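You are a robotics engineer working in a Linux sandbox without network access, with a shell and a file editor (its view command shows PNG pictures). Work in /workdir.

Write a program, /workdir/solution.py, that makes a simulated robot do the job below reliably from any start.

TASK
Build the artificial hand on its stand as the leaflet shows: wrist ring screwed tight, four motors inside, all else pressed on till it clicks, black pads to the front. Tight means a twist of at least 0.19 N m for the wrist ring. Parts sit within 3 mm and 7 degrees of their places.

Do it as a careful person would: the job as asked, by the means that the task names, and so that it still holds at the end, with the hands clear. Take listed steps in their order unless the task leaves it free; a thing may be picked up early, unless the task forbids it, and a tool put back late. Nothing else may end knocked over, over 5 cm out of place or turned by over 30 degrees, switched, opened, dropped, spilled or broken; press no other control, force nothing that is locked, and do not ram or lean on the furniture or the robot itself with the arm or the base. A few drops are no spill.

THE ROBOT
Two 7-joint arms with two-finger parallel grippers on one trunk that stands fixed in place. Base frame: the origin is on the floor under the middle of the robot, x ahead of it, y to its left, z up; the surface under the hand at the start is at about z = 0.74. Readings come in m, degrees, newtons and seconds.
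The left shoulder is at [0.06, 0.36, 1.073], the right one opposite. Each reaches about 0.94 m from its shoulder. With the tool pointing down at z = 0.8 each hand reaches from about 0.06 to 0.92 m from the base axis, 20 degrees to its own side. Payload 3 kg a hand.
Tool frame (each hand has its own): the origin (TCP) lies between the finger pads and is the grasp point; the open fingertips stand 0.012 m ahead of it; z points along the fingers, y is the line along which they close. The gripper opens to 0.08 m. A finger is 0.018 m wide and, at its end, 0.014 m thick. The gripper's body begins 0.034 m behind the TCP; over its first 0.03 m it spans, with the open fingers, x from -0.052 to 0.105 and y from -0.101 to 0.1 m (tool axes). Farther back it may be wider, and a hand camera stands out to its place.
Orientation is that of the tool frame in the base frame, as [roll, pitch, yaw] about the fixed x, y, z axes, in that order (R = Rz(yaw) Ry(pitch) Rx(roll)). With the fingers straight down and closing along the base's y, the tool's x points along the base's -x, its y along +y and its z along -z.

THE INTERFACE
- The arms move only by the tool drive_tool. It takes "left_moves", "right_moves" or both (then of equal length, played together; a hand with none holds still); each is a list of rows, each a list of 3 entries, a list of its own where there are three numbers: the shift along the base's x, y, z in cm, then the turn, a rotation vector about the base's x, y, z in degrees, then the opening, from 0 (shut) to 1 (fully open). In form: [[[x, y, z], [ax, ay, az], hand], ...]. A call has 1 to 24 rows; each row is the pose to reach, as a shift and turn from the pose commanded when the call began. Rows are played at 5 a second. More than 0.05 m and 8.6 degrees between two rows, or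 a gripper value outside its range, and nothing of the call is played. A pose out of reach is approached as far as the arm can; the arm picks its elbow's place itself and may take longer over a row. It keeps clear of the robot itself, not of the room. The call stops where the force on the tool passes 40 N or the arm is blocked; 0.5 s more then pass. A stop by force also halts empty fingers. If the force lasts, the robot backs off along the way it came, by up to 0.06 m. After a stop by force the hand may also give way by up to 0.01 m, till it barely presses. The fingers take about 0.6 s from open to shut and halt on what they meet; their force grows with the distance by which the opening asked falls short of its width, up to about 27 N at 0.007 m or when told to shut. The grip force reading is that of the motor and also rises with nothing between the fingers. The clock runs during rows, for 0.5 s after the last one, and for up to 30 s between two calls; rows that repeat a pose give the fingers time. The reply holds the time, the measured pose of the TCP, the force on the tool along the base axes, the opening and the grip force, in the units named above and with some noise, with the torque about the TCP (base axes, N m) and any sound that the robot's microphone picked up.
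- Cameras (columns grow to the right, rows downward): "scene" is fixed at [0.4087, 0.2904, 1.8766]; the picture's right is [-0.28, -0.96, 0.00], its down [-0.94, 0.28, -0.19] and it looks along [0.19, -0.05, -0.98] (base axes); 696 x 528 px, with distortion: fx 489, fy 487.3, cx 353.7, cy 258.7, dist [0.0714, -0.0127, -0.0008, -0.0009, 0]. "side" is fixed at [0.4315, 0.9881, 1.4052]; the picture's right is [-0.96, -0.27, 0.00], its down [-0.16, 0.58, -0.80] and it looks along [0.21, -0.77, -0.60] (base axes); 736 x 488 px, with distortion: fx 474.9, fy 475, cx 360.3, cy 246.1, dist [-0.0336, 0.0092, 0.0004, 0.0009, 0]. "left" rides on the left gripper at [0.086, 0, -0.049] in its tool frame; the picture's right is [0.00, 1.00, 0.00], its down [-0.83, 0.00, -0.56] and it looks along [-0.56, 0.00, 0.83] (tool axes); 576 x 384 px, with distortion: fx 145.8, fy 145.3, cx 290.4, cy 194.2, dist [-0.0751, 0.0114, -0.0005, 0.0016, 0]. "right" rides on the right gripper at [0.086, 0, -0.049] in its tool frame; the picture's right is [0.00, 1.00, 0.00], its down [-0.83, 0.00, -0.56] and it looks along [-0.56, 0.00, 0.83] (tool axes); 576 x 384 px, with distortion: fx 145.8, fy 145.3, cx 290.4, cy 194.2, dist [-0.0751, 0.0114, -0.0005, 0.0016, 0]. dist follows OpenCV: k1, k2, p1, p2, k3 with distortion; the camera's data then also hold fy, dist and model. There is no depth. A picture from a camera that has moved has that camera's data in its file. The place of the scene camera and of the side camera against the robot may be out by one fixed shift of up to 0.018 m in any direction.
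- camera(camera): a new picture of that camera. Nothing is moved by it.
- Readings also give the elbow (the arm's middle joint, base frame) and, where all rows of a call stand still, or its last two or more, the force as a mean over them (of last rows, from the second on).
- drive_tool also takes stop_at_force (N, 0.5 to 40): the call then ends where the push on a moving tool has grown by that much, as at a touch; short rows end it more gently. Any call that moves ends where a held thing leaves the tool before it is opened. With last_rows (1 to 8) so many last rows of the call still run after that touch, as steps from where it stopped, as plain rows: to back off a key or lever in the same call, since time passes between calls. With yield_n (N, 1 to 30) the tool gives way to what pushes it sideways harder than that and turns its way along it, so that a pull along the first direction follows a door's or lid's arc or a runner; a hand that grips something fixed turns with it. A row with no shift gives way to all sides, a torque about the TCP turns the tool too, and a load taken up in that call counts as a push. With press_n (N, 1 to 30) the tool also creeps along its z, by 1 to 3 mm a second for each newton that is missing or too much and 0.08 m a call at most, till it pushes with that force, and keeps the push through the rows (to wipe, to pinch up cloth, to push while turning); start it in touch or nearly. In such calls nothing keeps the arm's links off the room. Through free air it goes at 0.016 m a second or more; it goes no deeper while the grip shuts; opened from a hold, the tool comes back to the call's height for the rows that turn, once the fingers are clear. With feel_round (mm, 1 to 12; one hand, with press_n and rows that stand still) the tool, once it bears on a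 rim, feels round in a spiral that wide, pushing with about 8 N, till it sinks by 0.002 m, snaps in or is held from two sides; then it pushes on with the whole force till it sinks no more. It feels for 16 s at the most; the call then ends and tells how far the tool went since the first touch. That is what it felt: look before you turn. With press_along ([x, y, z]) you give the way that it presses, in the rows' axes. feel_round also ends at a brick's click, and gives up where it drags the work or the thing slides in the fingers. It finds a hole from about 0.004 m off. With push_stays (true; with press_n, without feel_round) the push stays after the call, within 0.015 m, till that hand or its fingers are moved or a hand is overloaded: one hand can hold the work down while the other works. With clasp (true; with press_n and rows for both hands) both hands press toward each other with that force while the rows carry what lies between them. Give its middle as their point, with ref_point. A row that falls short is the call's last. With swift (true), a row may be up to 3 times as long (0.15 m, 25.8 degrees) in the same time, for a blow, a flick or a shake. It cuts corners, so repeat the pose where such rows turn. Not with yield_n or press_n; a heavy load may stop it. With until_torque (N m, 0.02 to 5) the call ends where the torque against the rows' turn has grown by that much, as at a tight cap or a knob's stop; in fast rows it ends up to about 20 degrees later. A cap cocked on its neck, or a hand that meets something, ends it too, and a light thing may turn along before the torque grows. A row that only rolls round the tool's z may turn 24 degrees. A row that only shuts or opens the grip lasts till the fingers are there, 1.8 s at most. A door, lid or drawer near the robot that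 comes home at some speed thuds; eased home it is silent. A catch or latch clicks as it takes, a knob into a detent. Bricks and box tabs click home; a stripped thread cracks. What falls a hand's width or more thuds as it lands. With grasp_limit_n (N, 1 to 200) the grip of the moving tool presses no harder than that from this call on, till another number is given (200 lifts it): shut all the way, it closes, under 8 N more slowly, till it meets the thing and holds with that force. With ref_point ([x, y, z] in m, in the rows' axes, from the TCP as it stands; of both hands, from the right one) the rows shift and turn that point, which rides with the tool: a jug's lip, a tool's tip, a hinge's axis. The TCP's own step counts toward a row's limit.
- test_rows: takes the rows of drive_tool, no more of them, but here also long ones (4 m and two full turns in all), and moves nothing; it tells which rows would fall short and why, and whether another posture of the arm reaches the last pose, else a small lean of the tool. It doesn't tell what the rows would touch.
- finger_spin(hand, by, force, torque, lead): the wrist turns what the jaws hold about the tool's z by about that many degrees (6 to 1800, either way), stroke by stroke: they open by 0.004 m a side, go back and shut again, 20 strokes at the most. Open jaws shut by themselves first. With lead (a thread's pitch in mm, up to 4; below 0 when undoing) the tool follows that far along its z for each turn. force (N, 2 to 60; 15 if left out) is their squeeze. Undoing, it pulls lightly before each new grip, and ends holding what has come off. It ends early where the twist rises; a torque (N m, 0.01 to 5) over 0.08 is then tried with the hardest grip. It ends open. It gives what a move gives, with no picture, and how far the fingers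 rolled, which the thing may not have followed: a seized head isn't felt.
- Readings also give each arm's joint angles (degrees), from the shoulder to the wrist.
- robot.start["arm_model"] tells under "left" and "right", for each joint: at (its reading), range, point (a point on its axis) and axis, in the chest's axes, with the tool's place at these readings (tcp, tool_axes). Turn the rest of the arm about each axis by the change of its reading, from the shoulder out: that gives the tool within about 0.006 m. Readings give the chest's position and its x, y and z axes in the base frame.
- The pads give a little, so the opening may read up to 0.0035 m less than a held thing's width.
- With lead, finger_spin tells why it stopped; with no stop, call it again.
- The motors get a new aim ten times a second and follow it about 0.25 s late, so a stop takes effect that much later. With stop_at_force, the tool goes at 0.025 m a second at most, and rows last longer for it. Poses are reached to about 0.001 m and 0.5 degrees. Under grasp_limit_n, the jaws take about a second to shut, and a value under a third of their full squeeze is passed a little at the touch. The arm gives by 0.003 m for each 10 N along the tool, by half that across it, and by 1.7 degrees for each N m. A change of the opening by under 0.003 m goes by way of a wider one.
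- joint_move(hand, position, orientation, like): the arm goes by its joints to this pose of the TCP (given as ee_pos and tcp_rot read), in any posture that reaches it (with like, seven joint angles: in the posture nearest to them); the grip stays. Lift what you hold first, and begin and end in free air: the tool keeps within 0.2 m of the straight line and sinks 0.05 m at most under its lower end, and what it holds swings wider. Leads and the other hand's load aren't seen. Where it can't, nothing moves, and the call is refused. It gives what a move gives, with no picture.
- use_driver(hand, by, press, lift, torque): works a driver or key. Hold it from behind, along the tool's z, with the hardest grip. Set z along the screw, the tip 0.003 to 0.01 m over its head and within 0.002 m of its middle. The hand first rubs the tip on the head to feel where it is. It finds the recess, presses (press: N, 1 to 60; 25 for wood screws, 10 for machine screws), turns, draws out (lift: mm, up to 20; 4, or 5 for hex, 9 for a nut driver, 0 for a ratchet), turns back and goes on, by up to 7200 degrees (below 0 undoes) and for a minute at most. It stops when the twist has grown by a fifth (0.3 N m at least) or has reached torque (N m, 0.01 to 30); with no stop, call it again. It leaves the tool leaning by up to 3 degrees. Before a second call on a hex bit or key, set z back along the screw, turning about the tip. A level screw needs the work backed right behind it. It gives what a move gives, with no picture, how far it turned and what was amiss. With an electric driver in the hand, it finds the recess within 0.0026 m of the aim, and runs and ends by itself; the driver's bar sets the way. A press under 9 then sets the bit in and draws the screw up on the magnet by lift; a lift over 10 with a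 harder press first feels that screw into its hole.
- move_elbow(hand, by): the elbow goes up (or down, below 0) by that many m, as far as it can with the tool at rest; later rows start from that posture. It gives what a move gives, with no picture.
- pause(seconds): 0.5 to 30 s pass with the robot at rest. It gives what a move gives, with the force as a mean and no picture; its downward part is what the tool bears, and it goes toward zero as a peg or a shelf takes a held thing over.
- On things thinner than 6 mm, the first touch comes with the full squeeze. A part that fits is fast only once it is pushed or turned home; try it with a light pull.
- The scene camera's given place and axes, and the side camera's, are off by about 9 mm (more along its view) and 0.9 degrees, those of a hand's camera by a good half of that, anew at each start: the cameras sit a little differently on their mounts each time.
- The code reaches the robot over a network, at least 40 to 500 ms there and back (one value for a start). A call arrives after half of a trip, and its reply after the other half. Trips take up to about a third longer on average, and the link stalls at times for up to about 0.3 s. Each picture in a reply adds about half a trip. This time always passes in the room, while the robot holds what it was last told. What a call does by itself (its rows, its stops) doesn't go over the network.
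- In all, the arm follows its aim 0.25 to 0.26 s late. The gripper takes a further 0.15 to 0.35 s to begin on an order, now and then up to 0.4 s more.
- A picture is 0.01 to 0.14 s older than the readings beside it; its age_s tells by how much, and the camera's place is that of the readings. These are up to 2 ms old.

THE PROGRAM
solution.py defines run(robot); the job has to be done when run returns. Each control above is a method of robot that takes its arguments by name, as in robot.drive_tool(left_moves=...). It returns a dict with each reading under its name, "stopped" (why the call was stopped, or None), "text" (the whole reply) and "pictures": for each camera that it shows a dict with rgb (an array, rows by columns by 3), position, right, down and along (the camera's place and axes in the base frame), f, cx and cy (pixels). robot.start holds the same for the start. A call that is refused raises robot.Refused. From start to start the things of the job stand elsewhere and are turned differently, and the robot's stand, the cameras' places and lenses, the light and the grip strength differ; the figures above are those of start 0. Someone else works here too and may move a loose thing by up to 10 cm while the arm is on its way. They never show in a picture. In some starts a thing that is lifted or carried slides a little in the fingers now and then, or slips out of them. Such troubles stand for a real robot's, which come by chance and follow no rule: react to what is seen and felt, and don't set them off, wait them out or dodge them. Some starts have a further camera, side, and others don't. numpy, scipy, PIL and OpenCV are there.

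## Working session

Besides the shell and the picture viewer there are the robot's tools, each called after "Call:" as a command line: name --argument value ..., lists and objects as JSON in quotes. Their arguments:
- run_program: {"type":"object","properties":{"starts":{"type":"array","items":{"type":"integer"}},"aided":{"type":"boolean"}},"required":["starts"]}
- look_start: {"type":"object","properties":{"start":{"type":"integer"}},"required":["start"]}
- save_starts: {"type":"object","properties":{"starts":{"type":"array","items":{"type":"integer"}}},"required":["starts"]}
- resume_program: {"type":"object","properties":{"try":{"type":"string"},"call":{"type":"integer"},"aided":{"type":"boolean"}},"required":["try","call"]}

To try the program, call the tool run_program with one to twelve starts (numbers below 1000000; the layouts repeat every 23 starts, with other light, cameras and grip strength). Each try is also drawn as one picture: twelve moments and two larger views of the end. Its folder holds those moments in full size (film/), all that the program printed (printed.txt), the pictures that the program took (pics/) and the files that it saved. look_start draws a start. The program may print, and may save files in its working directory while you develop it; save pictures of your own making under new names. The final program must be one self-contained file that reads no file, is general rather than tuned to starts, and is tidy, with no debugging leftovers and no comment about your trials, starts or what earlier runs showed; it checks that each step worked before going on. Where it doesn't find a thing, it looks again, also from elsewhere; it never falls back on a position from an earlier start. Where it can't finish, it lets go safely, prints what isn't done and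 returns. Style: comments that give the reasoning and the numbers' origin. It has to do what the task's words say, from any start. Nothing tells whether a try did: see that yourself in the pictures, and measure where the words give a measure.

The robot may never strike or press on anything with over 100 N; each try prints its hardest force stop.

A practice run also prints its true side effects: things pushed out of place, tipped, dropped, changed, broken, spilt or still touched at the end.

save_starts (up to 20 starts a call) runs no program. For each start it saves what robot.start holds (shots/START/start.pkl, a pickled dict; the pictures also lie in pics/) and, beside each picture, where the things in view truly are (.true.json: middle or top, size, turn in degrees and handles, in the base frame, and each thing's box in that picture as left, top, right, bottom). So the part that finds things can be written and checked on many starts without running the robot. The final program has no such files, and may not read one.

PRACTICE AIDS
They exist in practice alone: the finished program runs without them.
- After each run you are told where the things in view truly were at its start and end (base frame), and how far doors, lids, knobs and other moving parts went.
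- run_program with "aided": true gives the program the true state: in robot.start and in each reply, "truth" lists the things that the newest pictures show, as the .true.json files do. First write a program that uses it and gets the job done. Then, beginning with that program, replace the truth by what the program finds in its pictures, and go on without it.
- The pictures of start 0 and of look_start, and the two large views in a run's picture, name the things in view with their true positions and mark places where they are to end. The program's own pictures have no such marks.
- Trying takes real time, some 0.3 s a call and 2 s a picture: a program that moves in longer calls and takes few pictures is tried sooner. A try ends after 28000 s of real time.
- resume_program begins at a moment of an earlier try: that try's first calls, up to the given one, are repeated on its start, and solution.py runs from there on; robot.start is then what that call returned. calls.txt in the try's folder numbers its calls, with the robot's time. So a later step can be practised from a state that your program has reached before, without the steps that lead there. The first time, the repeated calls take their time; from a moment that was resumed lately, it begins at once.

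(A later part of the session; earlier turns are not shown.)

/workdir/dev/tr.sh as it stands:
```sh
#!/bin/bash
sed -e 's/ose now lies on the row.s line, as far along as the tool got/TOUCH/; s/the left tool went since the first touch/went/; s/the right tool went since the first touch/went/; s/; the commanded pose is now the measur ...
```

```bash
cd /workdir/dev; ./tr.sh 033_start48 | sed -n 4,50p
```

```text
 49 86.7 search found [('palm', [0.854, 0.29, 0.777], ''), ('knuckle bar', [0.791, 0.023, 0.758], ''), ('wrist ring', [0.643, 0.26, 0.75], ''), ('battery', [0.8, -0.215, 0.763], '')] missing
 57 136.6 search found missing
 57 136.6 stock [759.6 159.9 740. -0. -0. -90. ] missing
 57 136.6 MOVE l wrist ring [0.643 0.26 0.75 ] z0 pick -70/0 o12 put -60/0 o12 tcp[-0. -0. 16.] w44 c0.7 -> [0.76 0.16 0.776]
 60 155.3 confirm moved [-0.6 -0.5 -0. -0. 0. 0.3] E [-0.8 1. 0.1] yaw 114.6 tilt 0.0/0
 62 159.0 {'sf': 4} pos [643.9 260.8 755.1] F [-0.5, -1.0, -0.2] w 55.9 
 65 162.1 held moved [-0.2 0.3 0.7 -0.1 0.1 -0. ] E [0.1 0.3 0.6] yaw 84.5 tilt 0.3/0 | plan E [-0.2 0.5 -0. ] yaw 84.5 tilt 0.2/0
 65 162.1 picked w 44.4
 67 167.9 DROP wrist ring at [0.76 0.16 0.843] [([0.76, 0.16, 0.792], 125.0, 0)]
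 67 167.9 !! travel the wrist ring slipped out
 67 167.9 !! lower_onto the wrist ring slipped out
 67 167.9 !! screw_on the wrist ring slipped out
 74 185.0 parked left [ 19. 30. -7. 113. 6. 37. 48.] [ -3. 12. -14. 102. -3. 85. -16.]
 77 192.1 search found missing
 77 192.1 search found [('wrist ring', [0.76, 0.16, 0.792], '')] missing
 77 192.1 MOVE l wrist ring [0.76 0.16 0.792] z0 pick -59/0 o12 put -60/0 o12 tcp[-0. -0. 16.] w44 c1.2 -> [0.76 0.16 0.776]
 79 202.2 parked right [ 23. 71. 37. 46. -3. 52. -66.] [-24. 11. 10. 103. -7. 85. -12.]
 81 206.6 confirm moved [ 0. -0.3 0. 0. -0. -0.2] E [-0.6 0.3 -0.1] yaw 85.8 tilt 0.0/0
 83 210.4 {'sf': 4} pos [759.9 162.4 798.7] F [1.1, 0.0, -0.2] w 56.1 
 85 213.9 {} pos [758.2 163.1 802.4] F [2.1, 0.4, -0.8] w 43.8 after the stop) 
 85 213.9 !! pick stopped in row 3 (left hand): the force on the tool passed its limit at 43 N (the readings are from after the stop)
 86 215.6 {} pos [757.5 164.2 806.5] F [4.5, -0.5, -1.9] w 43.8 after the stop) 
 86 215.6 !! travel stopped in row 3 (left hand): the force on the tool passed its limit at 40 N (the readings are from after the stop)
 86 215.6 !! set_down stopped in row 3 (left hand): the force on the tool passed its limit at 40 N (the readings are from after the stop)
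 86 215.6 !! put_aside stopped in row 3 (left hand): the force on the tool passed its limit at 40 N (the readings are from after the stop)
 87 217.4 {} pos [756.5 163.8 846. ] F [-0.2, 1.3, 1.1] w 0.1 ng left the tool 
 87 217.4 !! travel the wrist ring slipped out
 87 217.4 !! set_down the wrist ring slipped out
 87 217.4 !! put_aside the wrist ring slipped out
 96 236.1 search found missing
 96 236.1 search found [('wrist ring', [0.759, 0.16, 0.791], '')] missing
 96 236.1 MOVE l wrist ring [0.759 0.16 0.791] z0 pick -33/0 o12 put -90/0 o12 tcp[ 0. 0. 16.] w44 c0.7 -> [0.76 0.16 0.776]
 98 243.4 confirm moved [-0.4 -0.1 0. 0. -0. -1. ] E [-0.2 0.1 -0.8] yaw 84.1 tilt 0.0/0
 100 247.2 {'sf': 4} pos [760.3 158.6 797. ] F [-1.2, 1.3, 0.0] w 56.7 
 102 250.6 {} pos [758.7 160.9 800.2] F [4.3, -0.2, -2.2] w 44.3 after the stop) 
 102 250.6 !! pick stopped in row 3 (left hand): the force on the tool passed its limit at 40 N (the readings are from after the stop)
 103 252.4 {} pos [756.8 162.2 804.9] F [7.1, -0.4, -4.3] w 43.7 after the stop) 
 103 252.4 !! travel stopped in row 3 (left hand): the force on the tool passed its limit at 40 N (the readings are from after the stop)
 103 252.4 !! set_down stopped in row 3 (left hand): the force on the tool passed its limit at 40 N (the readings are from after the stop)
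 103 252.4 !! put_aside stopped in row 3 (left hand): the force on the tool passed its limit at 40 N (the readings are from after the stop)
 104 254.0 {} pos [755.5 163.2 808. ] F [5.5, -0.6, -2.7] w 43.7 after the stop) 
 104 254.0 !! travel stopped in row 3 (left hand): the force on the tool passed its limit at 40 N (the readings are from after the stop)
 104 254.0 !! set_down stopped in row 3 (left hand): the force on the tool passed its limit at 40 N (the readings are from after the stop)
 104 254.0 !! put_aside stopped in row 3 (left hand): the force on the tool passed its limit at 40 N (the readings are from after the stop)
 105 255.9 {} pos [756.2 160.2 853.8] F [-0.2, 0.1, 0.0] w 0.0 ng left the tool 
 105 255.9 !! travel the wrist ring slipped out
 105 255.9 !! set_down the wrist ring slipped out
```

```bash
cd /workdir/dev; ./tr.sh 033_start51 | grep -v "{'" | sed -n 4,70p
```

```text
 49 75.6 search found [('palm', [0.731, 0.059, 0.777], ''), ('knuckle bar', [0.841, 0.066, 0.758], ''), ('wrist ring', [0.761, 0.275, 0.75], ''), ('battery', [0.543, -0.293, 0.763], '')] missing
 57 123.1 search found missing
 65 147.2 search found [('finger link', [0.812, 0.479, 0.765], '')] missing
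 65 147.2 stock [760. 159.9 740. 0. -0. -89.9] missing
 65 147.2 STAGE l palm [0.731 0.059 0.777] z0 pick -104/0 o12 put -75/0 o12 tcp[ 0. 9. 45.] w54 c1.5 -> [0.698 0.04 0.74 ]
 67 167.8 parked left [ 21. 65. -39. 73. 21. 47. 68.] [-15. 12. -0. 102. -5. 85. -14.]
 69 172.2 confirm moved [ 0.6 0. 0. 0. 0. -0.3] E [ 0.4 -1.1 0.4] yaw -0.5 tilt 0.0/0
 74 179.5 held moved [ 0.4 0.4 0.2 0. -0.3 -0.1] E [-0.1 -0.8 0.1] yaw -0.2 tilt 0.2/0 | plan E [-0.4 -0.5 -0.2] yaw -0.1 tilt 0.3/0
 74 179.5 picked w 54.0
 76 184.5 DROP palm at [0.719 0.056 0.809] [([0.696, 0.088, 0.777], -35.0, 0)]
 76 184.5 !! travel the palm slipped out
 76 184.5 !! set_down the palm slipped out
 85 203.2 parked left [ 47. 43. -24. 92. -4. 40. 72.] [-14. 12. -1. 102. -5. 86. -14.]
 88 209.0 search found [('palm', [0.696, 0.088, 0.777], '')] missing
 88 209.0 STAGE l knuckle bar [0.841 0.066 0.758] z0 pick -69/20 o12 put -150/20 o12 tcp[ 3. -1. 18.] w32 c7.1 -> [0.649 0.251 0.74 ]
 89 222.7 parked right [ 12. 67. 34. 50. -12. 68. -88.] [-22. 12. 7. 102. -6. 86. -13.]
 91 227.8 confirm moved [-0.2 -0.1 -0. -0. -0. -0.2] E [ 0.1 -0.2 0.4] yaw -0.4 tilt 0.0/0
 96 235.0 held moved [ 0. -0.1 0.6 -0. -0.2 -0.1] E [ 0.2 0.4 -0.6] yaw -0.3 tilt 0.1/0 | plan E [ 0.1 0.4 -1.2] yaw -0.2 tilt 0.1/0
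 96 235.0 picked w 32.6
 98 240.3 held moved [0. 0. 0.1 0. 0.1 0. ] E [0.5 0.5 0.5] yaw 0.0 tilt 0.1/0 | plan E [0.4 0.4 0.5] yaw -0.0 tilt 0.2/0
 103 247.0 let go E [-0. 1. 0.3] yaw 0.0 tilt 0.0/0
 103 247.0 MOVE l wrist ring [0.761 0.275 0.75 ] z0 pick -56/0 o12 put -60/0 o12 tcp[-0. -0. 16.] w44 c0.7 -> [0.76 0.16 0.776]
 106 253.8 confirm moved [-0.1 0.1 -0. 0. -0. 1.1] E [-0.2 -0.2 0.1] yaw 65.0 tilt 0.0/0
 111 259.6 held moved [-0.1 0.1 -0.1 -0.1 -0. 0. ] E [-0.1 -0.2 0.5] yaw -25.8 tilt 0.2/0 | plan E [-0.3 -0.2 0.6] yaw -25.8 tilt 0.2/0
 111 259.6 picked w 44.9
 113 264.3 DROP wrist ring at [0.76 0.159 0.845] [([0.76, 0.16, 0.792], -124.0, 0)]
 113 264.3 !! travel the wrist ring slipped out
 113 264.3 !! lower_onto the wrist ring slipped out
 113 264.3 !! screw_on the wrist ring slipped out
 121 278.9 search found missing
 121 278.9 search found [('wrist ring', [0.759, 0.16, 0.793], '')] missing
 121 278.9 MOVE l wrist ring [0.759 0.16 0.793] z0 pick -58/0 o12 put -60/0 o12 tcp[-0. -0. 16.] w44 c0.7 -> [0.76 0.16 0.776]
 124 287.6 confirm moved [-0.2 -0.2 -0. -0. -0. 1.9] E [-0.6 0.5 0.7] yaw -22.2 tilt 0.0/0
 129 293.6 held moved [ 0. 0.4 -1.3 -0.3 -0. 0. ] E [-1.1 1.5 0.8] yaw -25.1 tilt 0.2/0 | plan E [-1.3 1.9 2.1] yaw -25.1 tilt 0.1/0
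 129 293.6 picked w 45.0
 131 296.1 held moved [ 0. -0. 0. 0. 0. 0.] E [-0.6 1.4 0.8] yaw -25.0 tilt 0.2/0 | plan E [-0.5 1.4 0.8] yaw -25.0 tilt 0.2/0
 133 300.2 touch - home [0.2 0.4 8. ] home [759.6 160.5 793.6]
 136 395.5 ring gap 0.2
 138 398.7 let go E [-0. -0.1 0. ] yaw 94.1 tilt 0.0/0
 138 398.7 MOVE l palm [0.696 0.088 0.777] z0 pick -35/0 o12 put -90/0 o12 tcp[-0. 9. 48.] w54 c0.8 -> [0.76 0.16 0.796]
 140 402.8 confirm moved [ 0.5 -0.3 -0. -0. 0. -0.2] E [ 0.6 -0.5 0.4] yaw -0.1 tilt 0.0/0
 145 409.9 held moved [ 0.2 0.3 0.1 -0.1 -0. -0. ] E [ 1.5 -0.3 -0.1] yaw 0.1 tilt 0.2/0 | plan E [ 1.1 -0.5 -0.2] yaw 0.1 tilt 0.2/0
 145 409.9 picked w 54.0
 147 413.0 DROP palm at [0.696 0.104 0.823] [([0.726, 0.117, 0.773], -51.0, 41)]
 147 413.0 !! travel the palm slipped out
 147 413.0 !! lower_onto the palm slipped out
 147 413.0 !! press_on the palm slipped out
 156 430.7 search found missing ['palm']
 167 465.6 parked left [ 45. 46. -19. 107. 70. -6. -36.] [-15. 12. -0. 102. -5. 85. -14.]
 170 471.6 moved: [('battery', array([ 0.543, -0.293, 0.763])), ('finger link', array([0.714, 0.361, 0.765]))]
 170 471.6 search found [('finger link', [0.714, 0.362, 0.765], '')] missing ['palm', 'battery']
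 177 496.4 parked right [ 53. 52. -12. 74. 12. 55. 79.] [-15. 12. -0. 103. -5. 85. -14.]
 182 510.0 search found missing ['palm', 'battery']
 190 532.9 search found [('palm', [0.726, 0.096, 0.779], '')] missing ['battery']
 199 557.1 search found missing ['battery']
 206 577.4 parked left [ 68. 61. -15. 54. -24. 62. 92.] [-15. 12. 0. 103. -5. 85. -14.]
 211 588.9 search found [('battery', [0.542, -0.292, 0.763], '')] missing
 211 588.9 STAGE SHOVE r palm [0.726 0.096 0.779] z90 tool 7/20 [0.787 0.043 0.78 ] -> [0.747 0.077 0.78 ] o0 out [-0. -0. 0.] c0.0
 223 629.6 parked right [ 58. 62. -32. 57. -8. 61. 87.] [-15. 12. -0. 102. -5. 86. -14.]
 226 635.4 search found missing ['palm']
 236 663.7 parked left [ 44. 46. -19. 109. 63. -6. -30.] [-15. 12. -0. 103. -5. 85. -14.]
 239 669.8 moved: [('finger link', array([0.714, 0.362, 0.765]))]
 239 669.8 search found missing ['palm', 'finger link']
 248 699.5 parked right [ 49. 61. -12. 55. 12. 65. 78.] [-15. 12. -0. 102. -5. 85. -14.]
 250 704.3 search found [('palm', [0.758, 0.088, 0.773], ''), ('finger link', [0.714, 0.362, 0.765], '')] missing
 250 704.3 STAGE l palm [0.758 0.088 0.773] z44 pick -36/40 o46 put -45/20 o46 tcp[27. -1. 63.] w34 c7.1 SKEW(0, -8) -> [0.815 0.313 0.74 ]
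 250 704.3 !! travel the left arm has no way there
```

```bash
cd /workdir/dev; ./tr.sh 033_start53 | grep -v "{'" | sed -n 4,80p
```

```text
 50 95.6 search found [('palm', [0.79, 0.073, 0.777], ''), ('knuckle bar', [0.879, -0.043, 0.758], ''), ('wrist ring', [0.756, 0.267, 0.75], ''), ('battery', [0.545, -0.134, 0.763], '')] missing
 57 146.6 parked left [ 33. 41. -14. 97. -15. 34. 75.] [ -3. 12. -14. 103. -2. 84. -16.]
 60 153.3 search found missing
 61 165.6 parked right [ 12. 67. 33. 62. -1. 35. -58.] [-23. 12. 9. 103. -7. 85. -13.]
 78 209.2 parked left [ 26. 81. -57. 50. 24. 60. 79.] [-15. 12. -0. 102. -5. 86. -14.]
 85 226.6 search found [('motor', [0.759, 0.431, 0.758], ''), ('finger link', [0.677, 0.678, 0.765], ''), ('finger link', [0.865, 0.434, 0.765], '')] missing
 85 226.6 stock [759.9 160.2 740. -0. 0. -89.9] missing
 85 226.6 STAGE l palm [0.79 0.073 0.777] z0 pick -2/0 o12 put -60/0 o12 tcp[-0. 9. 48.] w54 c1.5 -> [0.616 0.257 0.74 ]
 88 248.5 confirm moved [ 0.5 0.4 0. 0. 0. -0. ] E [0.5 0.9 0.4] yaw -0.4 tilt 0.0/0
 93 257.2 held moved [ 0.1 0.5 -0. -0. 0.1 -0.2] E [ 0.4 0.7 -0.7] yaw -0.6 tilt 0.4/1 | plan E [ 0.3 0.1 -0.7] yaw -0.4 tilt 0.4/1
 93 257.2 picked w 53.8
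 95 262.4 DROP palm at [0.739 0.12 0.845] [([0.714, 0.045, 0.767], -95.0, 90)]
 95 262.4 !! travel the palm slipped out
 95 262.4 !! set_down the palm slipped out
 104 284.7 parked left [ 35. 42. -18. 95. 17. 46. 50.] [-15. 12. -1. 103. -5. 85. -14.]
 107 292.3 search found [('palm', [0.714, 0.044, 0.767], '')] missing
 107 292.3 MOVE l wrist ring [0.756 0.267 0.75 ] z0 pick -54/0 o12 put -60/0 o12 tcp[-0. -0. 16.] w44 c1.2 -> [0.76 0.16 0.776]
 108 305.6 parked right [ 11. 64. 37. 60. 0. 50. -74.] [-23. 12. 9. 102. -6. 86. -13.]
 110 310.1 confirm moved [ 0.3 -0.1 0. -0. -0. 0. ] E [-0. 0.6 0. ] yaw 125.2 tilt 0.0/0
 115 318.1 held moved [-0.2 0.2 -0.4 -0.2 0. 0. ] E [-0.1 0.8 0.1] yaw -145.1 tilt 0.3/0 | plan E [-0.4 1. 0.5] yaw -145.1 tilt 0.1/0
 115 318.1 picked w 44.7
 117 322.0 held moved [-0.1 0.1 0. 0. 0. -0. ] E [-0.4 -0.2 0.3] yaw -144.8 tilt 0.2/0 | plan E [-0.5 -0.2 0.2] yaw -144.8 tilt 0.2/0
 119 326.9 touch - home [ 0.5 -0.5 12.7] home [759.4 160.6 792.6]
 123 426.6 ring gap -0.1
 125 430.9 let go E [-0.1 0.2 0. ] yaw 21.1 tilt 0.0/0
 125 430.9 STAGE l palm [0.714 0.044 0.767] z90 pick -5/30 o12 put 135/60 o12 tcp[ 0. 31. 47.] w39 c9.7 -> [0.827 0.295 0.74 ]
 128 446.6 confirm moved [-0.2 0. -0.9 0. -0.3 -0. ] E [ 0.8 -0.2 -0.2] yaw -0.2 tilt 90.0/90
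 133 454.7 held moved [-0.3 0.4 0.4 0.2 0.1 0.1] E [ 0.4 0.2 -0.2] yaw -0.1 tilt 90.2/91 | plan E [ 0.7 -0.1 -0.5] yaw -0.1 tilt 90.0/91
 133 454.7 picked w 39.3
 135 461.7 DROP palm at [0.731 0.253 0.828] [([0.829, 0.255, 0.778], -45.0, 29)]
 135 461.7 !! travel the palm slipped out
 135 461.7 !! set_down the palm slipped out
 138 472.0 parked left [-50. 78. 61. 100. 13. -0. 85.] [-16. 12. 1. 102. -5. 85. -14.]
 147 493.9 search found missing ['palm']
 160 534.0 search found missing ['palm']
 162 549.9 parked left [ 59. 66. -47. 83. 31. 46. 72.] [-15. 12. -0. 102. -5. 85. -14.]
 170 565.8 search found missing ['palm']
 172 577.3 parked left [ 24. 35. -6. 105. 5. 40. 35.] [-15. 12. 0. 102. -5. 85. -14.]
 193 619.4 parked right [ -2. 60. 41. 73. -56. 46. -137.] [-16. 12. 1. 102. -5. 85. -14.]
 221 669.5 search found missing ['palm']
 222 689.8 parked left [ -7. 45. 21. 83. -24. 56. -69.] [-20. 12. 6. 102. -6. 86. -13.]
 243 731.8 parked right [ -9. 52. 36. 85. -50. 37. -142.] [-16. 12. 0. 103. -5. 85. -14.]
 272 786.6 parked left [ -3. 58. 39. 75. -53. 44. -139.] [-16. 12. 1. 102. -5. 85. -14.]
 274 791.0 search found missing ['palm']
 274 791.0 MOVE l palm [0.768 0.147 0.835] z0 pick -90/0 o12 put -90/0 o12 tcp[ 0. 9. 45.] w54 c0.7 -> [0.76 0.16 0.796]
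 277 809.2 moved: [('palm', array([0.767, 0.148, 0.835]))]
 277 809.2 !! confirm the palm is not where it was
 277 809.2 !! pick the palm is not where it was
 285 827.2 search found missing ['palm']
 292 856.3 parked left [-26. 52. 39. 97. 9. 32. -89.] [-28. 12. 14. 102. -7. 86. -12.]
 299 874.6 search found missing ['palm']
 308 903.0 search found missing ['palm']
 310 915.6 parked left [ 44. 42. -23. 84. 18. 58. 76.] [-15. 12. -0. 102. -5. 85. -14.]
 331 957.6 parked right [ 2. 58. 35. 72. -50. 43. -139.] [-19. 12. 4. 102. -6. 85. -14.]
 359 1008.4 search found missing ['palm']
 360 1027.4 parked left [ -7. 45. 20. 84. -23. 56. -68.] [-20. 12. 6. 102. -6. 86. -13.]
 381 1068.9 parked right [ -8. 53. 36. 84. -50. 37. -142.] [-18. 12. 3. 102. -6. 85. -14.]
 410 1124.6 parked left [ -3. 58. 39. 76. -53. 44. -139.] [-17. 12. 2. 102. -6. 86. -14.]
 412 1128.9 search found missing ['palm']
 412 1128.9 MOVE l palm [0.768 0.147 0.835] z0 pick 90/10 o12 put 90/10 o12 tcp[-1. 9. 48.] w54 c2.0 -> [0.76 0.16 0.796]
 416 1154.1 !! confirm the palm is not where it was
 416 1154.1 !! pick the palm is not where it was
 425 1178.2 search found missing ['palm']
 432 1207.9 parked left [-26. 52. 39. 97. 9. 33. -89.] [-28. 12. 14. 102. -7. 86. -12.]
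 439 1226.2 search found missing ['palm']
 448 1255.1 search found missing ['palm']
 448 1255.1 !! next_move none is to be found
 448 1255.1 !! next_move none is to be found
 448 1255.1 !! next_move none is to be found
 448 1255.1 !! next_move none is to be found
 448 1255.1 !! next_move none is to be found
 448 1255.1 !! next_move none is to be found
 448 1255.1 !! next_move none is to be found
 448 1255.1 !! next_move none is to be found
 448 1255.1 !! next_move none is to be found
 450 1269.4 parked left [ 41. 45. -23. 78. 18. 61. 76.] [-15. 12. -0. 102. -5. 85. -14.]
```

```bash
cd /workdir/dev; ./tr.sh 033_start50 | grep -v -E "\{'|parked|picked|held moved|!! (travel|lower|press_on the motor slip)" | sed -n 14,130p | cut -c1-170
```

```text
 105 264.3 confirm moved [ 0.3 -0.5 0. -0. 0. -0.9] E [0.6 0.5 0.1] yaw -115.3 tilt 0.0/0
 117 279.5 let go E [ 1. -0. 0.] yaw 34.0 tilt 0.0/0
 117 279.5 MOVE l wrist ring [0.57 0.11 0.75] z0 pick -75/0 o12 put -60/0 o12 tcp[-0. -0. 16.] w44 c0.7 -> [0.76 0.11 0.776]
 119 281.7 confirm moved [-0.2 1. 0. 0. 0. 0.9] E [0.8 1. 0. ] yaw 34.9 tilt 0.0/0
 128 295.7 touch - home [0.1 0.2 6.2] home [759.7 110.1 791.3]
 131 385.5 ring gap -0.2
 133 388.0 let go E [0.1 0.4 0. ] yaw -130.0 tilt 0.0/0
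 133 388.0 STAGE l palm [0.632 0.227 0.777] z180 pick -115/40 o12 put -165/50 o12 tcp[ 0. 34. 35.] w39 c22.4 -> [0.623 0.192 0.758]
 135 393.1 confirm moved [ 0.7 0. -0. 0. 0. 0.5] E [ 1.2 -0.9 0.4] yaw -0.2 tilt 180.0/180
 142 405.6 DROP palm at [0.594 0.189 0.823] [([0.591, 0.186, 0.767], -66.0, 91)]
 142 405.6 !! set_down the palm slipped out
 154 428.4 search found [('palm', [0.59, 0.186, 0.767], '')] missing
 154 428.4 STAGE r palm [0.59 0.186 0.767] z90 pick -156/50 o41 put 105/40 o41 tcp[ 0. 31. 46.] w39 c9.0 -> [0.58 0.162 0.74 ]
 156 444.3 confirm moved [ 0.9 0. 0.2 -0. -0.4 -0. ] E [-1. -0.9 -0.2] yaw -0.4 tilt 90.0/91
 170 464.4 let go E [-1. -1. 0.4] yaw -0.0 tilt 0.0/0
 170 464.4 MOVE l palm [0.57 0.15 0.777] z0 pick -165/0 o12 put -90/0 o12 tcp[ 0. 9. 45.] w54 c1.3 -> [0.76 0.11 0.796]
 175 477.8 confirm moved [-1.2 0.1 -0. 0. 0. -0.4] E [ 0.1 -0.7 0.4] yaw -0.4 tilt 0.0/0
 184 493.0 touch - home [ 0.9 -0.5 1.8] home [767.8 110.5 841.6]
 187 497.6 let go E [ 0.7 -0.4 -0.6] yaw 0.0 tilt 0.0/0
 187 497.6 MOVE l motor [0.757 0.27 0.759] z0 pick -53/0 o12 put -60/0 o12 tcp[-0. -0. 36.] w12 c2.6 -> [0.76 0.079 0.849]
 190 502.6 confirm moved [-0.1 0.8 0. 0. -0. 0. ] E [ 1. -0.1 0. ] yaw 10.2 tilt 0.0/0
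 194 507.6 !! pick the motor slipped out
 202 521.9 search found [('motor', [0.757, 0.269, 0.759], '')] missing
 202 521.9 MOVE l motor [0.757 0.269 0.759] z0 pick -52/0 o12 put -60/0 o12 tcp[-0. -0. 36.] w12 c2.6 -> [0.76 0.079 0.849]
 204 530.4 confirm moved [-0.1 0.6 -0. 0. -0. -0.2] E [ 1.7 0.3 -0.4] yaw -11.7 tilt 0.0/0
 213 541.8 touch - home [-0.2 0.6 22. ] home [759.7 79.6 885.1]
 217 553.8 let go E [0.1 0.9 0. ] yaw -58.0 tilt 0.0/0
 217 553.8 MOVE l motor [0.76 0.316 0.759] z0 pick -48/0 o12 put -75/0 o12 tcp[-0. -0. 36.] w12 c2.6 -> [0.76 0.1 0.849]
 219 557.9 confirm moved [ 0.3 0.7 0. -0. 0. 0.8] E [ 1.3 0.2 -0. ] yaw 15.9 tilt 0.0/0
 226 568.6 DROP motor at [0.76 0.1 0.918] [([0.762, 0.362, 0.759], -93.0, 0)]
 235 586.0 search found [('motor', [0.729, 0.045, 0.757], '?')] missing
 245 615.0 search found missing ['motor']
 245 615.0 MOVE l motor [0.765 0.408 0.758] z0 pick -44/0 o12 put -75/0 o12 tcp[-0. -0. 36.] w12 c3.1 -> [0.76 0.1 0.849]
 248 628.0 confirm moved [-2.2 -0.3 0. 0. -0. 0.1] E [ 2. -1.4 -0.6] yaw -131.2 tilt 0.0/0
 257 640.0 touch - home [ 1.7 0.4 32.6] home [760. 99.4 885.6]
 263 649.0 touch - home [-0.6 0.1 22.9] home [760. 99.5 885.5]
 265 660.6 !! press_on the motor did not go home
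 272 671.3 let go E [ 6. -10. 11.] yaw 1.0 tilt 0.0/90
 272 671.3 MOVE l motor [0.762 0.362 0.759] z0 pick -38/0 o12 put -105/0 o12 tcp[-0. -0. 36.] w12 c2.7 -> [0.76 0.1 0.849]
 275 676.0 confirm moved [-0.1 0.1 0. 0. 0. -0.1] E [ 0.1 -0.2 0.3] yaw 54.6 tilt 0.0/0
 284 687.4 touch - home [ 0.4 1.2 33.8] home [760.3 100.8 885.2]
 290 699.7 touch - home [-0.4 -0.5 21.5] home [760.2 100.8 885.3]
 292 717.9 !! press_on the motor did not go home
 299 727.9 let go E [ 1. -2. 0.] yaw -35.0 tilt 0.0/0
 299 727.9 MOVE l motor [0.57 0.15 0.757] z0 pick -75/5 o12 put 75/5 o12 tcp[-0. -1. 39.] w12 c3.1 -> [0.76 0.1 0.849]
 301 730.1 moved: [('motor', array([0.63 , 0.13 , 0.757]))]
 301 730.1 confirm moved [-0.5 -0.6 0. 0. 0. -1.4] E [ 1.2 -1.2 0. ] yaw -36.4 tilt 0.0/0
 311 744.1 touch - home [ 0.3 -0.1 33.2] home [760.5 100.9 887.7]
 317 753.5 touch - home [ 0.1 -0. 21.6] home [760.5 100.9 887.7]
 319 771.7 !! press_on the motor did not go home
 326 782.5 let go E [ 6. -11. 11.] yaw -164.0 tilt 0.0/90
 336 802.0 moved: [('motor', array([0.63 , 0.13 , 0.757]))]
 336 802.0 search found [('motor', [0.636, 0.109, 0.746], '?'), ('motor', [0.625, 0.141, 0.746], '')] missing ['motor']
 351 837.4 search found missing ['motor']
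 362 863.9 search found missing ['motor']
 370 883.4 search found missing ['motor']
 385 917.2 search found missing ['motor']
 396 943.4 search found missing ['motor']
 405 965.8 search found [('motor', [0.636, 0.109, 0.746], '')] missing ['motor']
 405 965.8 STAGE r motor [0.625 0.141 0.746] z90 pick 119/20 o8 put -165/46 o12 tcp[ 0. 11. 14.] w12 c14.7 -> [0.57 0.15 0.742]
 407 972.7 confirm moved [-1.1 0. 1.7 -0. -1.2 -0. ] E [ 0.1 -1.9 0.1] yaw 179.0 tilt 90.0/90
 419 988.6 let go E [-2.3 0.8 12. ] yaw -173.0 tilt 24.0/90
 433 1023.5 search found [('motor', [0.578, 0.152, 0.746], '')] missing ['motor']
 443 1047.9 search found missing ['motor']
 443 1047.9 STAGE l motor [0.578 0.152 0.746] z90 pick -173/30 o12 put -165/48 o12 tcp[ 0. 13. 18.] w12 c14.5 -> [0.57 0.15 0.741]
 447 1064.1 moved: [('fingertip', array([0.659, 0.255, 0.762]))]
 447 1064.1 confirm moved [-1.1 0. -0.2 -0. 0.4 -0. ] E [-1.1 0.1 0.1] yaw 179.3 tilt 90.0/90
 459 1078.7 let go E [4.4 0.9 0.9] yaw 151.0 tilt 12.0/0
 468 1095.6 search found [('motor', [0.569, 0.15, 0.757], ''), ('fingertip', [0.662, 0.262, 0.762], '')] missing ['motor']
 481 1130.8 search found missing ['motor']
 493 1157.8 search found missing ['motor']
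 502 1177.9 search found missing ['motor']
 502 1177.9 MOVE l motor [0.569 0.15 0.757] z0 pick -94/20 o12 put 105/20 o12 tcp[-0. -3. 38.] w12 c4.1 -> [0.76 0.1 0.849]
 505 1188.2 confirm moved [0. 0.6 0. 0. 0. 0.9] E [0.9 0.2 0. ] yaw -17.1 tilt 0.0/0
 515 1204.3 touch - home [ 0.6 0.5 21.9] home [759.4 102.3 887.5]
 521 1227.5 touch - home [ 0. -0.6 21.5] home [759.5 102.5 884.6]
 523 1245.7 !! press_on the motor did not go home
 531 1260.1 let go E [0. 7. 0.] yaw 29.0 tilt 0.0/0
 531 1260.1 MOVE r motor [0.57 0.15 0.757] z0 pick 75/20 o12 put 90/20 o12 tcp[ 0. 3. 38.] w12 c5.0 -> [0.76 0.1 0.849]
 536 1273.7 confirm moved [-1.2 -4.7 -0. 0. 0. -3. ] E [-1.2 2.3 -0. ] yaw 26.0 tilt 0.0/0
 536 1273.7 MOVE r motor [0.569 0.145 0.757] z0 pick 72/20 o12 put 90/20 o12 tcp[-0. -3. 38.] w12 c4.5 -> [0.76 0.1 0.849]
 538 1275.9 confirm moved [ 0.3 -0.6 0. 0. 0. -2.8] E [-0.9 1.7 -0. ] yaw 23.3 tilt 0.0/0
 547 1287.2 touch - home [ 0.3 0.2 22.1] home [760.4 96.2 888.2]
 551 1307.7 !! press_on the motor has shifted too far in the fingers
 558 1319.1 let go E [ 1. 5. 11.] yaw -1.0 tilt 0.0/90
 558 1319.1 MOVE l motor [0.57 0.15 0.757] z0 pick -60/30 o12 put -75/30 o12 tcp[ 0. 6. 40.] w12 c6.2 -> [0.76 0.1 0.849]
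 562 1330.6 confirm moved [ 9.6 -14.1 0. 0. 0. -0.1] E [ 6.6 -11.1 11. ] yaw -1.1 tilt 0.0/90
 562 1330.6 MOVE l motor [0.576 0.134 0.757] z0 pick -15/30 o12 put -75/30 o12 tcp[ 0. 6. 40.] w12 c5.6 -> [0.76 0.1 0.849]
 565 1339.8 !! confirm the motor is not where it was
 565 1339.8 !! pick the motor is not where it was
 575 1360.8 search found [('motor', [0.57, 0.146, 0.745], '')] missing ['motor']
 586 1391.1 search found missing ['motor']
 586 1391.1 STAGE r motor [0.57 0.146 0.745] z94 pick 73/34 o8 put -165/48 o12 tcp[ 0. 13. 18.] w12 c16.9 -> [0.57 0.15 0.741]
 588 1399.3 confirm moved [-1.9 -0.2 -2.7 -0. 2.3 -0.2] E [ 0.5 3.6 -0.6] yaw -0.3 tilt 94.1/90
 600 1415.4 let go E [2.4 0.9 0.9] yaw 10.0 tilt 12.0/0
 614 1450.0 search found [('motor', [0.571, 0.151, 0.757], '')] missing ['motor']
 624 1474.6 search found missing ['motor']
 624 1474.6 MOVE l motor [0.571 0.151 0.757] z0 pick -66/30 o12 put -75/30 o12 tcp[ 0. 6. 40.] w12 c6.2 -> [0.76 0.1 0.849]
 627 1486.5 confirm moved [-1.7 1.1 0. -0. 0. 0.1] E [ 2. -0.5 0. ] yaw 78.8 tilt 0.0/0
 636 1497.2 touch - home [ 0.5 0.6 21.5] home [758.3 105.8 889. ]
 640 1517.8 !! press_on the motor has shifted too far in the fingers
 647 1528.3 let go E [ 3. -4. 0.] yaw -94.0 tilt 0.0/0
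 647 1528.3 MOVE l motor [0.83 0.21 0.757] z0 pick -60/30 o12 put -105/30 o12 tcp[ 0. 6. 40.] w12 c5.7 -> [0.76 0.1 0.849]
 649 1530.2 confirm moved [ 0.2 2.3 -0. 0. 0. 0.1] E [ 2. -1.9 -0. ] yaw -93.9 tilt 0.0/0
 658 1541.5 touch - home [ 0.9 -0.3 22.8] home [761.1 105.4 889.4]
 662 1562.1 !! press_on the motor has shifted too far in the fingers
 669 1572.8 let go E [ 3. -3. 0.] yaw -107.0 tilt 0.0/0
 669 1572.8 MOVE l motor [0.83 0.21 0.757] z0 pick 90/30 o12 put 75/30 o12 tcp[-0. -6. 40.] w12 c6.0 -> [0.76 0.1 0.849]
 672 1579.5 confirm moved [ 0.1 7.7 -0. 0. 0. -0.6] E [-0.7 3.7 -0. ] yaw -107.6 tilt 0.0/0
 672 1579.5 MOVE l motor [0.826 0.217 0.757] z0 pick 89/30 o12 put 75/30 o12 tcp[-0. -6. 40.] w12 c6.0 -> [0.76 0.1 0.849]
 674 1581.7 confirm moved [ 0.3 0.2 0. 0. 0. -0.4] E [-0.6 4.1 -0. ] yaw -108.0 tilt 0.0/0
 683 1593.4 touch - home [ 0.7 -0.4 24.8] home [761.9 105.8 897.6]
 689 1604.6 touch - home [ 0.4 -0.1 11.2] home [761.7 106. 897.9]
 691 1623.0 !! press_on the motor did not go home
 699 1638.0 let go E [2. 2. 0.] yaw 31.0 tilt 0.0/0
 699 1638.0 MOVE l motor [0.57 0.15 0.757] z0 pick -60/0 o12 put -75/0 o12 tcp[-0. -0. 36.] w12 c6.6 -> [0.76 0.1 0.849]
 701 1641.3 confirm moved [ 0. -1.9 0. 0. 0. -0.7] E [1.1 0.3 0. ] yaw 30.3 tilt 0.0/0
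```

```bash
cd /workdir/dev; ./tr.sh 033_start49 | grep -E "DROP|!! (press_on|confirm|next|shove|set_down|put_aside)|STAGE|MOVE|search|moved:" | cut -c1-170 | sed -n 1,140p
```

```text
 49 75.6 search found [('stand', [0.76, 0.161, 0.777], ''), ('palm', [0.816, 0.223, 0.777], ''), ('knuckle bar', [0.644, 0.135, 0.758], ''), ('wrist ring', [0.706, 0.317,
 49 75.6 search found [('palm', [0.816, 0.223, 0.777], ''), ('knuckle bar', [0.643, 0.134, 0.758], ''), ('wrist ring', [0.706, 0.317, 0.75], ''), ('battery', [0.816, 0.04
 57 123.1 search found missing
 57 123.1 STAGE l palm [0.816 0.223 0.777] z0 pick -28/0 o12 put 45/0 o12 tcp[ 0. 9. 48.] w54 c1.8 -> [0.813 0.305 0.74 ]
 67 154.2 DROP palm at [0.826 0.226 0.812] [([0.827, 0.256, 0.778], -164.0, 2)]
 67 154.2 !! set_down the palm slipped out
 77 173.9 search found [('palm', [0.832, 0.205, 0.765], '')] missing
 77 173.9 STAGE l palm [0.832 0.205 0.765] z57 pick 14/33 o5 put 15/33 o5 tcp[ 0. -12. 37.] w75 c18.3 -> [0.573 0.268 0.752]
 93 201.7 STAGE l battery [0.816 0.048 0.763] z0 pick -144/20 o12 put 180/20 o12 tcp[ 2. 0. 38.] w13 c3.2 -> [ 0.73 -0.01 0.74]
 103 221.6 DROP battery at [0.8 0.037 0.8 ]
 103 221.6 !! set_down the battery slipped out
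 115 245.5 search found [('battery', [0.767, 0.018, 0.756], '')] missing
 115 245.5 STAGE l thumb tip [ 0.865 -0.013 0.758] z0 pick 157/40 o12 put 105/40 o12 tcp[ 0. 7. 28.] w20 c8.1 -> [ 0.729 -0.068 0.74 ]
 133 289.1 MOVE l wrist ring [0.706 0.317 0.75 ] z0 pick -27/0 o12 put -60/0 o12 tcp[-0. -0. 16.] w44 c0.7 -> [0.76 0.16 0.776]
 151 406.6 STAGE l palm [0.57 0.23 0.765] z57 pick 15/33 o5 put -75/33 o5 tcp[ 0. -12. 37.] w75 c18.3 -> [0.608 0.227 0.752]
 161 422.5 DROP palm at [0.579 0.241 0.808] [([0.569, 0.188, 0.767], 178.0, 90)]
 161 422.5 !! set_down the palm slipped out
 171 443.4 search found [('palm', [0.569, 0.188, 0.767], '')] missing
 171 443.4 STAGE l palm [0.569 0.188 0.767] z90 pick -2/0 o5 put -75/33 o5 tcp[ 0. -12. 37.] w75 c14.4 -> [0.608 0.227 0.752]
 186 471.2 STAGE r palm [0.57 0.23 0.765] z57 pick -165/52 o12 put 90/5 o12 tcp[-0. 28. 56.] w39 c11.5 -> [0.557 0.221 0.74 ]
 204 515.2 MOVE l palm [0.57 0.23 0.777] z0 pick -0/0 o12 put -90/0 o12 tcp[ 0. 9. 45.] w54 c1.3 -> [0.76 0.16 0.796]
 220 548.5 MOVE l motor [0.714 0.387 0.757] z0 pick -42/0 o12 put -60/0 o12 tcp[ 0. 0. 36.] w12 c2.6 -> [0.76 0.129 0.849]
 230 564.7 DROP motor at [0.761 0.127 0.922] [([0.765, 0.482, 0.759], -90.0, 0)]
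 230 564.7 !! press_on the motor slipped out
 240 583.5 search found missing ['motor']
 254 620.5 search found missing ['motor']
 266 648.1 search found missing ['motor']
 266 648.1 MOVE l motor [0.765 0.482 0.76 ] z0 pick -38/0 o12 put -60/0 o12 tcp[-0. -0. 36.] w12 c2.6 -> [0.76 0.129 0.849]
 285 707.8 !! press_on the motor did not go home
 292 718.8 MOVE l motor [0.67 0.25 0.757] z0 pick -60/0 o12 put -90/0 o12 tcp[-0. -0. 36.] w12 c2.6 -> [0.76 0.129 0.849]
 311 772.0 !! press_on the motor did not go home
 318 782.5 MOVE l motor [0.67 0.25 0.757] z0 pick -60/0 o12 put -30/0 o12 tcp[-0. -0. 36.] w12 c2.7 -> [0.76 0.129 0.849]
 320 785.2 MOVE l motor [0.766 0.528 0.759] z0 pick -37/0 o12 put -30/0 o12 tcp[-0. -0. 36.] w12 c2.7 -> [0.76 0.129 0.849]
 340 836.8 !! press_on the motor did not go home
 347 848.0 MOVE l motor [0.57 0.17 0.757] z0 pick -60/0 o12 put -120/0 o12 tcp[-0. -0. 36.] w12 c2.7 -> [0.76 0.129 0.849]
 349 850.6 moved: [('motor', array([0.661, 0.263, 0.757]))]
 373 911.9 search found [('motor', [0.647, 0.189, 0.746], ''), ('motor', [0.671, 0.246, 0.746], '')] missing
 373 911.9 MOVE l motor [0.766 0.575 0.758] z0 pick -21/0 o12 put -75/0 o12 tcp[-0. -0. 36.] w12 c3.1 -> [0.76 0.15 0.849]
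 385 937.3 DROP motor at [0.76 0.151 0.916] [([0.647, 0.188, 0.746], 83.0, 90)]
 385 937.3 !! press_on the motor slipped out
 394 955.2 search found missing ['motor']
 408 992.4 search found missing ['motor']
 420 1018.7 search found missing ['motor']
 420 1018.7 STAGE l motor [0.671 0.246 0.746] z90 pick -59/20 o12 put 60/58 o12 tcp[ 0. 11. 34.] w12 c12.0 -> [0.69 0.27 0.741]
 422 1024.8 !! confirm the motor is not where it was
 435 1055.7 search found [('motor', [0.672, 0.246, 0.746], '')] missing ['motor']
 449 1090.5 search found missing ['motor']
 459 1115.4 search found missing ['motor']
 459 1115.4 STAGE l motor [0.672 0.246 0.746] z90 pick -58/20 o12 put 60/58 o12 tcp[ 0. 11. 34.] w12 c16.5 -> [0.69 0.27 0.741]
 462 1128.4 STAGE l motor [0.662 0.258 0.746] z90 pick -73/20 o12 put 60/58 o12 tcp[ 0. 11. 34.] w12 c16.7 -> [0.69 0.27 0.741]
 464 1132.4 STAGE l motor [0.671 0.248 0.746] z90 pick -58/20 o12 put 60/58 o12 tcp[ 0. 11. 34.] w12 c16.0 -> [0.69 0.27 0.741]
 466 1136.2 !! confirm the motor is not where it was
 478 1163.0 search found [('motor', [0.672, 0.246, 0.746], '')] missing ['motor']
 492 1196.4 search found missing ['motor']
 502 1221.6 search found missing ['motor']
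 502 1221.6 STAGE r motor [0.647 0.189 0.746] z90 pick 172/10 o6 put 120/10 o12 tcp[ 0. 12. 8.] w12 c23.5 -> [0.562 0.185 0.746]
 516 1246.4 STAGE r motor [0.57 0.17 0.746] z90 pick 120/30 o12 put -165/48 o12 tcp[ 0. 13. 18.] w12 c12.4 -> [0.57 0.17 0.741]
 544 1303.0 search found [('motor', [0.57, 0.171, 0.757], '')] missing ['motor']
 554 1326.5 search found missing ['motor']
 554 1326.5 MOVE l motor [0.57 0.171 0.757] z0 pick -68/0 o12 put -75/0 o12 tcp[-0. -0. 36.] w12 c3.1 -> [0.76 0.15 0.849]
 574 1380.4 !! press_on the motor did not go home
 581 1391.2 MOVE l motor [0.71 0.31 0.757] z0 pick -45/0 o12 put -105/0 o12 tcp[-0. -0. 36.] w12 c2.7 -> [0.76 0.15 0.849]
 583 1392.8 !! confirm the motor is not where it was
 593 1412.2 search found [('motor', [0.701, 0.317, 0.746], '')] missing ['motor']
 602 1434.7 search found missing ['motor']
 602 1434.7 STAGE l motor [0.701 0.317 0.746] z90 pick -47/30 o12 put -135/36 o12 tcp[ 0. 13. 18.] w12 c16.7 -> [0.73 0.29 0.742]
 625 1474.2 search found [('motor', [0.725, 0.285, 0.746], '')] missing ['motor']
 639 1510.0 search found missing ['motor']
 650 1537.3 search found missing ['motor']
 650 1537.3 STAGE l motor [0.725 0.285 0.746] z90 pick 39/20 o12 put -15/20 o12 tcp[ 0. 11. 6.] w12 c18.7 -> [0.766 0.326 0.746]
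 664 1561.0 STAGE l motor [0.75 0.33 0.746] z90 pick -15/20 o12 put 75/58 o12 tcp[ 0. 11. 34.] w12 c12.0 -> [0.75 0.29 0.741]
 688 1603.8 search found [('motor', [0.752, 0.291, 0.757], '')] missing ['motor']
 704 1648.8 search found missing ['motor']
 716 1675.4 search found missing ['motor']
 716 1675.4 MOVE l motor [0.752 0.291 0.757] z0 pick -43/5 o12 put -105/5 o12 tcp[-0. -1. 39.] w12 c2.7 -> [0.76 0.15 0.849]
 735 1725.5 !! press_on the motor did not go home
 742 1736.9 MOVE l motor [0.75 0.29 0.757] z0 pick 45/5 o12 put 75/5 o12 tcp[-0. -1. 39.] w12 c3.1 -> [0.76 0.15 0.849]
 744 1741.3 MOVE l motor [0.755 0.288 0.757] z0 pick 31/10 o12 put 75/10 o12 tcp[ 0. 2. 39.] w12 c3.2 -> [0.76 0.15 0.849]
 763 1790.0 !! press_on the motor did not go home
 770 1800.9 MOVE l motor [0.75 0.29 0.757] z0 pick 30/20 o12 put 105/20 o12 tcp[-0. -3. 38.] w12 c3.9 -> [0.76 0.15 0.849]
 789 1855.6 !! press_on the motor did not go home
 796 1867.0 MOVE l motor [0.75 0.29 0.757] z0 pick -45/30 o12 put -75/30 o12 tcp[ 0. 6. 40.] w12 c5.6 -> [0.76 0.15 0.849]
 799 1871.9 MOVE l motor [0.747 0.289 0.757] z0 pick -45/30 o12 put -75/30 o12 tcp[ 0. 6. 40.] w12 c5.6 -> [0.76 0.15 0.849]
 814 1896.8 STAGE l motor [0.672 0.246 0.746] z90 pick -58/20 o12 put 90/58 o12 tcp[ 0. 11. 34.] w12 c12.0 -> [0.73 0.31 0.741]
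 818 1908.6 STAGE l motor [0.67 0.247 0.746] z90 pick -70/20 o12 put 90/58 o12 tcp[ 0. 11. 34.] w12 c12.0 -> [0.73 0.31 0.741]
 820 1911.7 STAGE l motor [0.671 0.247 0.746] z90 pick -61/20 o12 put 90/58 o12 tcp[ 0. 11. 34.] w12 c12.0 -> [0.73 0.31 0.741]
 822 1914.8 STAGE l motor [0.677 0.252 0.746] z90 pick -51/20 o12 put 90/58 o12 tcp[ 0. 11. 34.] w12 c12.0 -> [0.73 0.31 0.741]
 824 1917.8 STAGE l motor [0.67 0.249 0.746] z90 pick -62/20 o12 put 90/58 o12 tcp[ 0. 11. 34.] w12 c12.0 -> [0.73 0.31 0.741]
 826 1920.8 STAGE l motor [0.676 0.254 0.746] z90 pick -49/20 o12 put 90/58 o12 tcp[ 0. 11. 34.] w12 c12.0 -> [0.73 0.31 0.741]
 828 1923.8 STAGE l motor [0.67 0.249 0.746] z90 pick -63/20 o12 put 90/58 o12 tcp[ 0. 11. 34.] w12 c12.0 -> [0.73 0.31 0.741]
 830 1926.8 !! confirm the motor is not where it was
 842 1953.1 search found [('motor', [0.672, 0.246, 0.746], ''), ('motor', [0.666, 0.02, 0.746], '')] missing
 842 1953.1 STAGE r motor [0.666 0.02 0.746] z90 pick 139/20 o12 put 180/58 o12 tcp[ 0. 11. 34.] w12 c12.7 -> [0.57 0.17 0.741]
 868 2001.8 search found [('motor', [0.571, 0.171, 0.757], '')] missing
 868 2001.8 MOVE l motor [0.571 0.171 0.757] z0 pick -67/0 o12 put -75/0 o12 tcp[-0. -0. 36.] w12 c2.6 -> [0.76 0.171 0.849]
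 882 2023.2 STAGE l motor [0.672 0.246 0.746] z90 pick -58/20 o12 put 60/58 o12 tcp[ 0. 11. 34.] w12 c12.0 -> [0.69 0.31 0.741]
 906 2066.3 search found [('motor', [0.692, 0.311, 0.757], '')] missing
 906 2066.3 MOVE l motor [0.692 0.311 0.757] z0 pick -50/0 o12 put -75/0 o12 tcp[-0. -0. 36.] w12 c2.6 -> [0.76 0.192 0.849]
 921 2096.2 MOVE l knuckle bar [0.643 0.134 0.758] z0 pick 51/5 o12 put -90/5 o12 tcp[-1. -1. 18.] w32 c1.3 -> [0.76 0.16 0.871]
 930 2113.0 DROP knuckle bar at [0.691 0.145 0.907] [([0.699, 0.017, 0.756], 86.0, 90)]
 930 2113.0 !! press_on the knuckle bar slipped out
 943 2143.1 search found [('knuckle bar', [0.699, 0.017, 0.756], '')] missing
 943 2143.1 STAGE l knuckle bar [0.699 0.017 0.756] z90 pick -4/30 o10 put -165/60 o10 tcp[-0. -8. 36.] w70 c21.1 -> [0.611 0.13 0.74 ]
 960 2176.0 MOVE l knuckle bar [0.61 0.13 0.758] z0 pick -75/0 o12 put -90/0 o12 tcp[-0. -1. 16.] w32 c0.8 -> [0.76 0.16 0.871]
 976 2207.5 STAGE r battery [0.767 0.018 0.756] z90 pick 29/30 o12 put 165/60 o12 tcp[13. 0. 40.] w13 c7.8 -> [0.63 0.13 0.74]
 988 2235.1 DROP battery at [0.619 0.134 0.804]
 988 2235.1 !! set_down the battery slipped out
1000 2262.1 search found [('battery', [0.627, 0.118, 0.763], '')] missing
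1000 2262.1 MOVE l battery [0.627 0.118 0.763] z0 pick -143/5 o12 put -0/5 o12 tcp[-0. -4. 47.] w32 c1.5 -> [0.786 0.16 0.834]
1016 2293.8 MOVE l thumb link [0.698 0.654 0.762] z0 pick -124/5 o12 put -90/5 o12 tcp[10. -1. 39.] w22 c2.3 -> [0.757 0.102 0.829]
1031 2320.6 MOVE l thumb tip [ 0.73 -0.07 0.758] z0 pick 15/11 o17 put -90/11 o17 tcp[-2. -3. 30.] w22 c2.1 -> [0.757 0.09 0.862]
1040 2336.1 DROP thumb tip at [0.747 0.048 0.891]
1040 2336.1 !! press_on the thumb tip slipped out
1049 2354.3 moved: [('fingertip', array([0.634, 0.025, 0.762]))]
1049 2354.3 search found [('thumb tip', [0.622, 0.085, 0.752], '?'), ('fingertip', [0.608, 0.004, 0.749], '')] missing
1058 2384.4 search found [('thumb tip', [0.622, 0.085, 0.751], '')] missing
1058 2384.4 STAGE l fingertip [0.608 0.004 0.749] z90 pick 29/40 o7 put -99/40 o13 tcp[-11. -1. 15.] w19 c21.5 -> [0.567 0.128 0.749]
1074 2411.6 STAGE r thumb tip [0.622 0.085 0.751] z96 pick 12/36 o8 put 180/60 o8 tcp[ -0. -13. 27.] w20 c11.9 -> [0.632 0.05 0.74 ]
1079 2425.3 !! confirm the thumb tip is not where it was
1091 2454.6 search found [('thumb tip', [0.621, 0.085, 0.751], '')] missing
1091 2454.6 STAGE r thumb tip [0.621 0.085 0.751] z96 pick 15/36 o8 put 180/60 o8 tcp[ -0. -13. 27.] w20 c15.4 -> [0.632 0.05 0.74 ]
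1093 2461.9 !! confirm the thumb tip is not where it was
1106 2492.3 search found [('thumb tip', [0.621, 0.085, 0.751], '')] missing
1106 2492.3 STAGE r thumb tip [0.621 0.085 0.751] z96 pick 15/36 o8 put 180/60 o8 tcp[ -0. -13. 27.] w20 c27.4 -> [0.632 0.05 0.74 ]
1121 2518.1 MOVE l thumb tip [0.63 0.05 0.758] z0 pick -90/5 o17 put -90/5 o17 tcp[ 0. -2. 21.] w22 c1.3 -> [0.757 0.09 0.862]
1138 2551.4 MOVE l finger link [0.703 0.528 0.765] z0 pick -31/0 o12 put -0/0 o12 tcp[-0. -0. 30.] w18 c0.5 -> [0.76 0.129 0.895]
1153 2576.1 MOVE l finger link [0.631 0.318 0.765] z0 pick -100/5 o12 put -90/5 o8 tcp[-0. -1. 27.] w20 c2.7 -> [0.76 0.15 0.898]
1169 2601.1 STAGE l finger link [0.928 0.318 0.765] z0 pick -15/30 o12 put -15/30 o12 tcp[-0. -6. 37.] w18 c7.5 -> [0.751 0.31 0.74 ]
1184 2623.8 MOVE l finger link [0.75 0.31 0.765] z0 pick -105/5 o12 put -90/5 o8 tcp[-0. -1. 27.] w20 c2.7 -> [0.76 0.171 0.895]
1199 2646.5 STAGE l finger link [0.77 0.646 0.75 ] z90 pick -91/10 o12 put 135/56 o12 tcp[-0. -9. 29.] w18 c11.0 -> [0.751 0.329 0.743]
1226 2697.9 search found [('finger link', [0.769, 0.313, 0.75], '')] missing
1226 2697.9 STAGE l finger link [0.769 0.313 0.75 ] z90 pick -45/0 o12 put -150/0 o12 tcp[-0. -6. 27.] w18 c11.0 -> [0.772 0.342 0.749]
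1240 2722.4 STAGE l finger link [0.75 0.33 0.75] z90 pick -150/50 o12 put -60/40 o12 tcp[-0. -8. 36.] w18 c8.0 -> [0.75 0.329 0.74 ]
1255 2745.8 MOVE l finger link [0.75 0.33 0.765] z0 pick -150/5 o12 put -90/5 o8 tcp[-0. -1. 27.] w20 c2.8 -> [0.76 0.192 0.891]
1272 2774.4 MOVE r fingertip [ 0.702 -0.298 0.762] z0 pick 126/30 o12 put 180/30 o12 tcp[-0. -6. 32.] w18 c2.8 -> [0.76 0.129 0.935]
1283 2794.8 DROP fingertip at [0.739 0.008 0.931] [([0.846, -0.113, 0.762], -39.0, 0)]
1283 2794.8 !! press_on the fingertip slipped out
1292 2813.2 search found [('fingertip', [0.56, 0.065, 0.749], '')] missing
1292 2813.2 MOVE r fingertip [ 0.756 -0.183 0.762] z0 pick 114/22 o20 put 92/22 o20 tcp[-0. -2. 25.] w19 c2.5 -> [0.76 0.129 0.935]
1306 2839.2 STAGE r fingertip [ 0.846 -0.113 0.762] z0 pick 51/20 o12 put 75/20 o12 tcp[-0. -3. 27.] w18 c4.0 -> [0.671 0.053 0.74 ]
```

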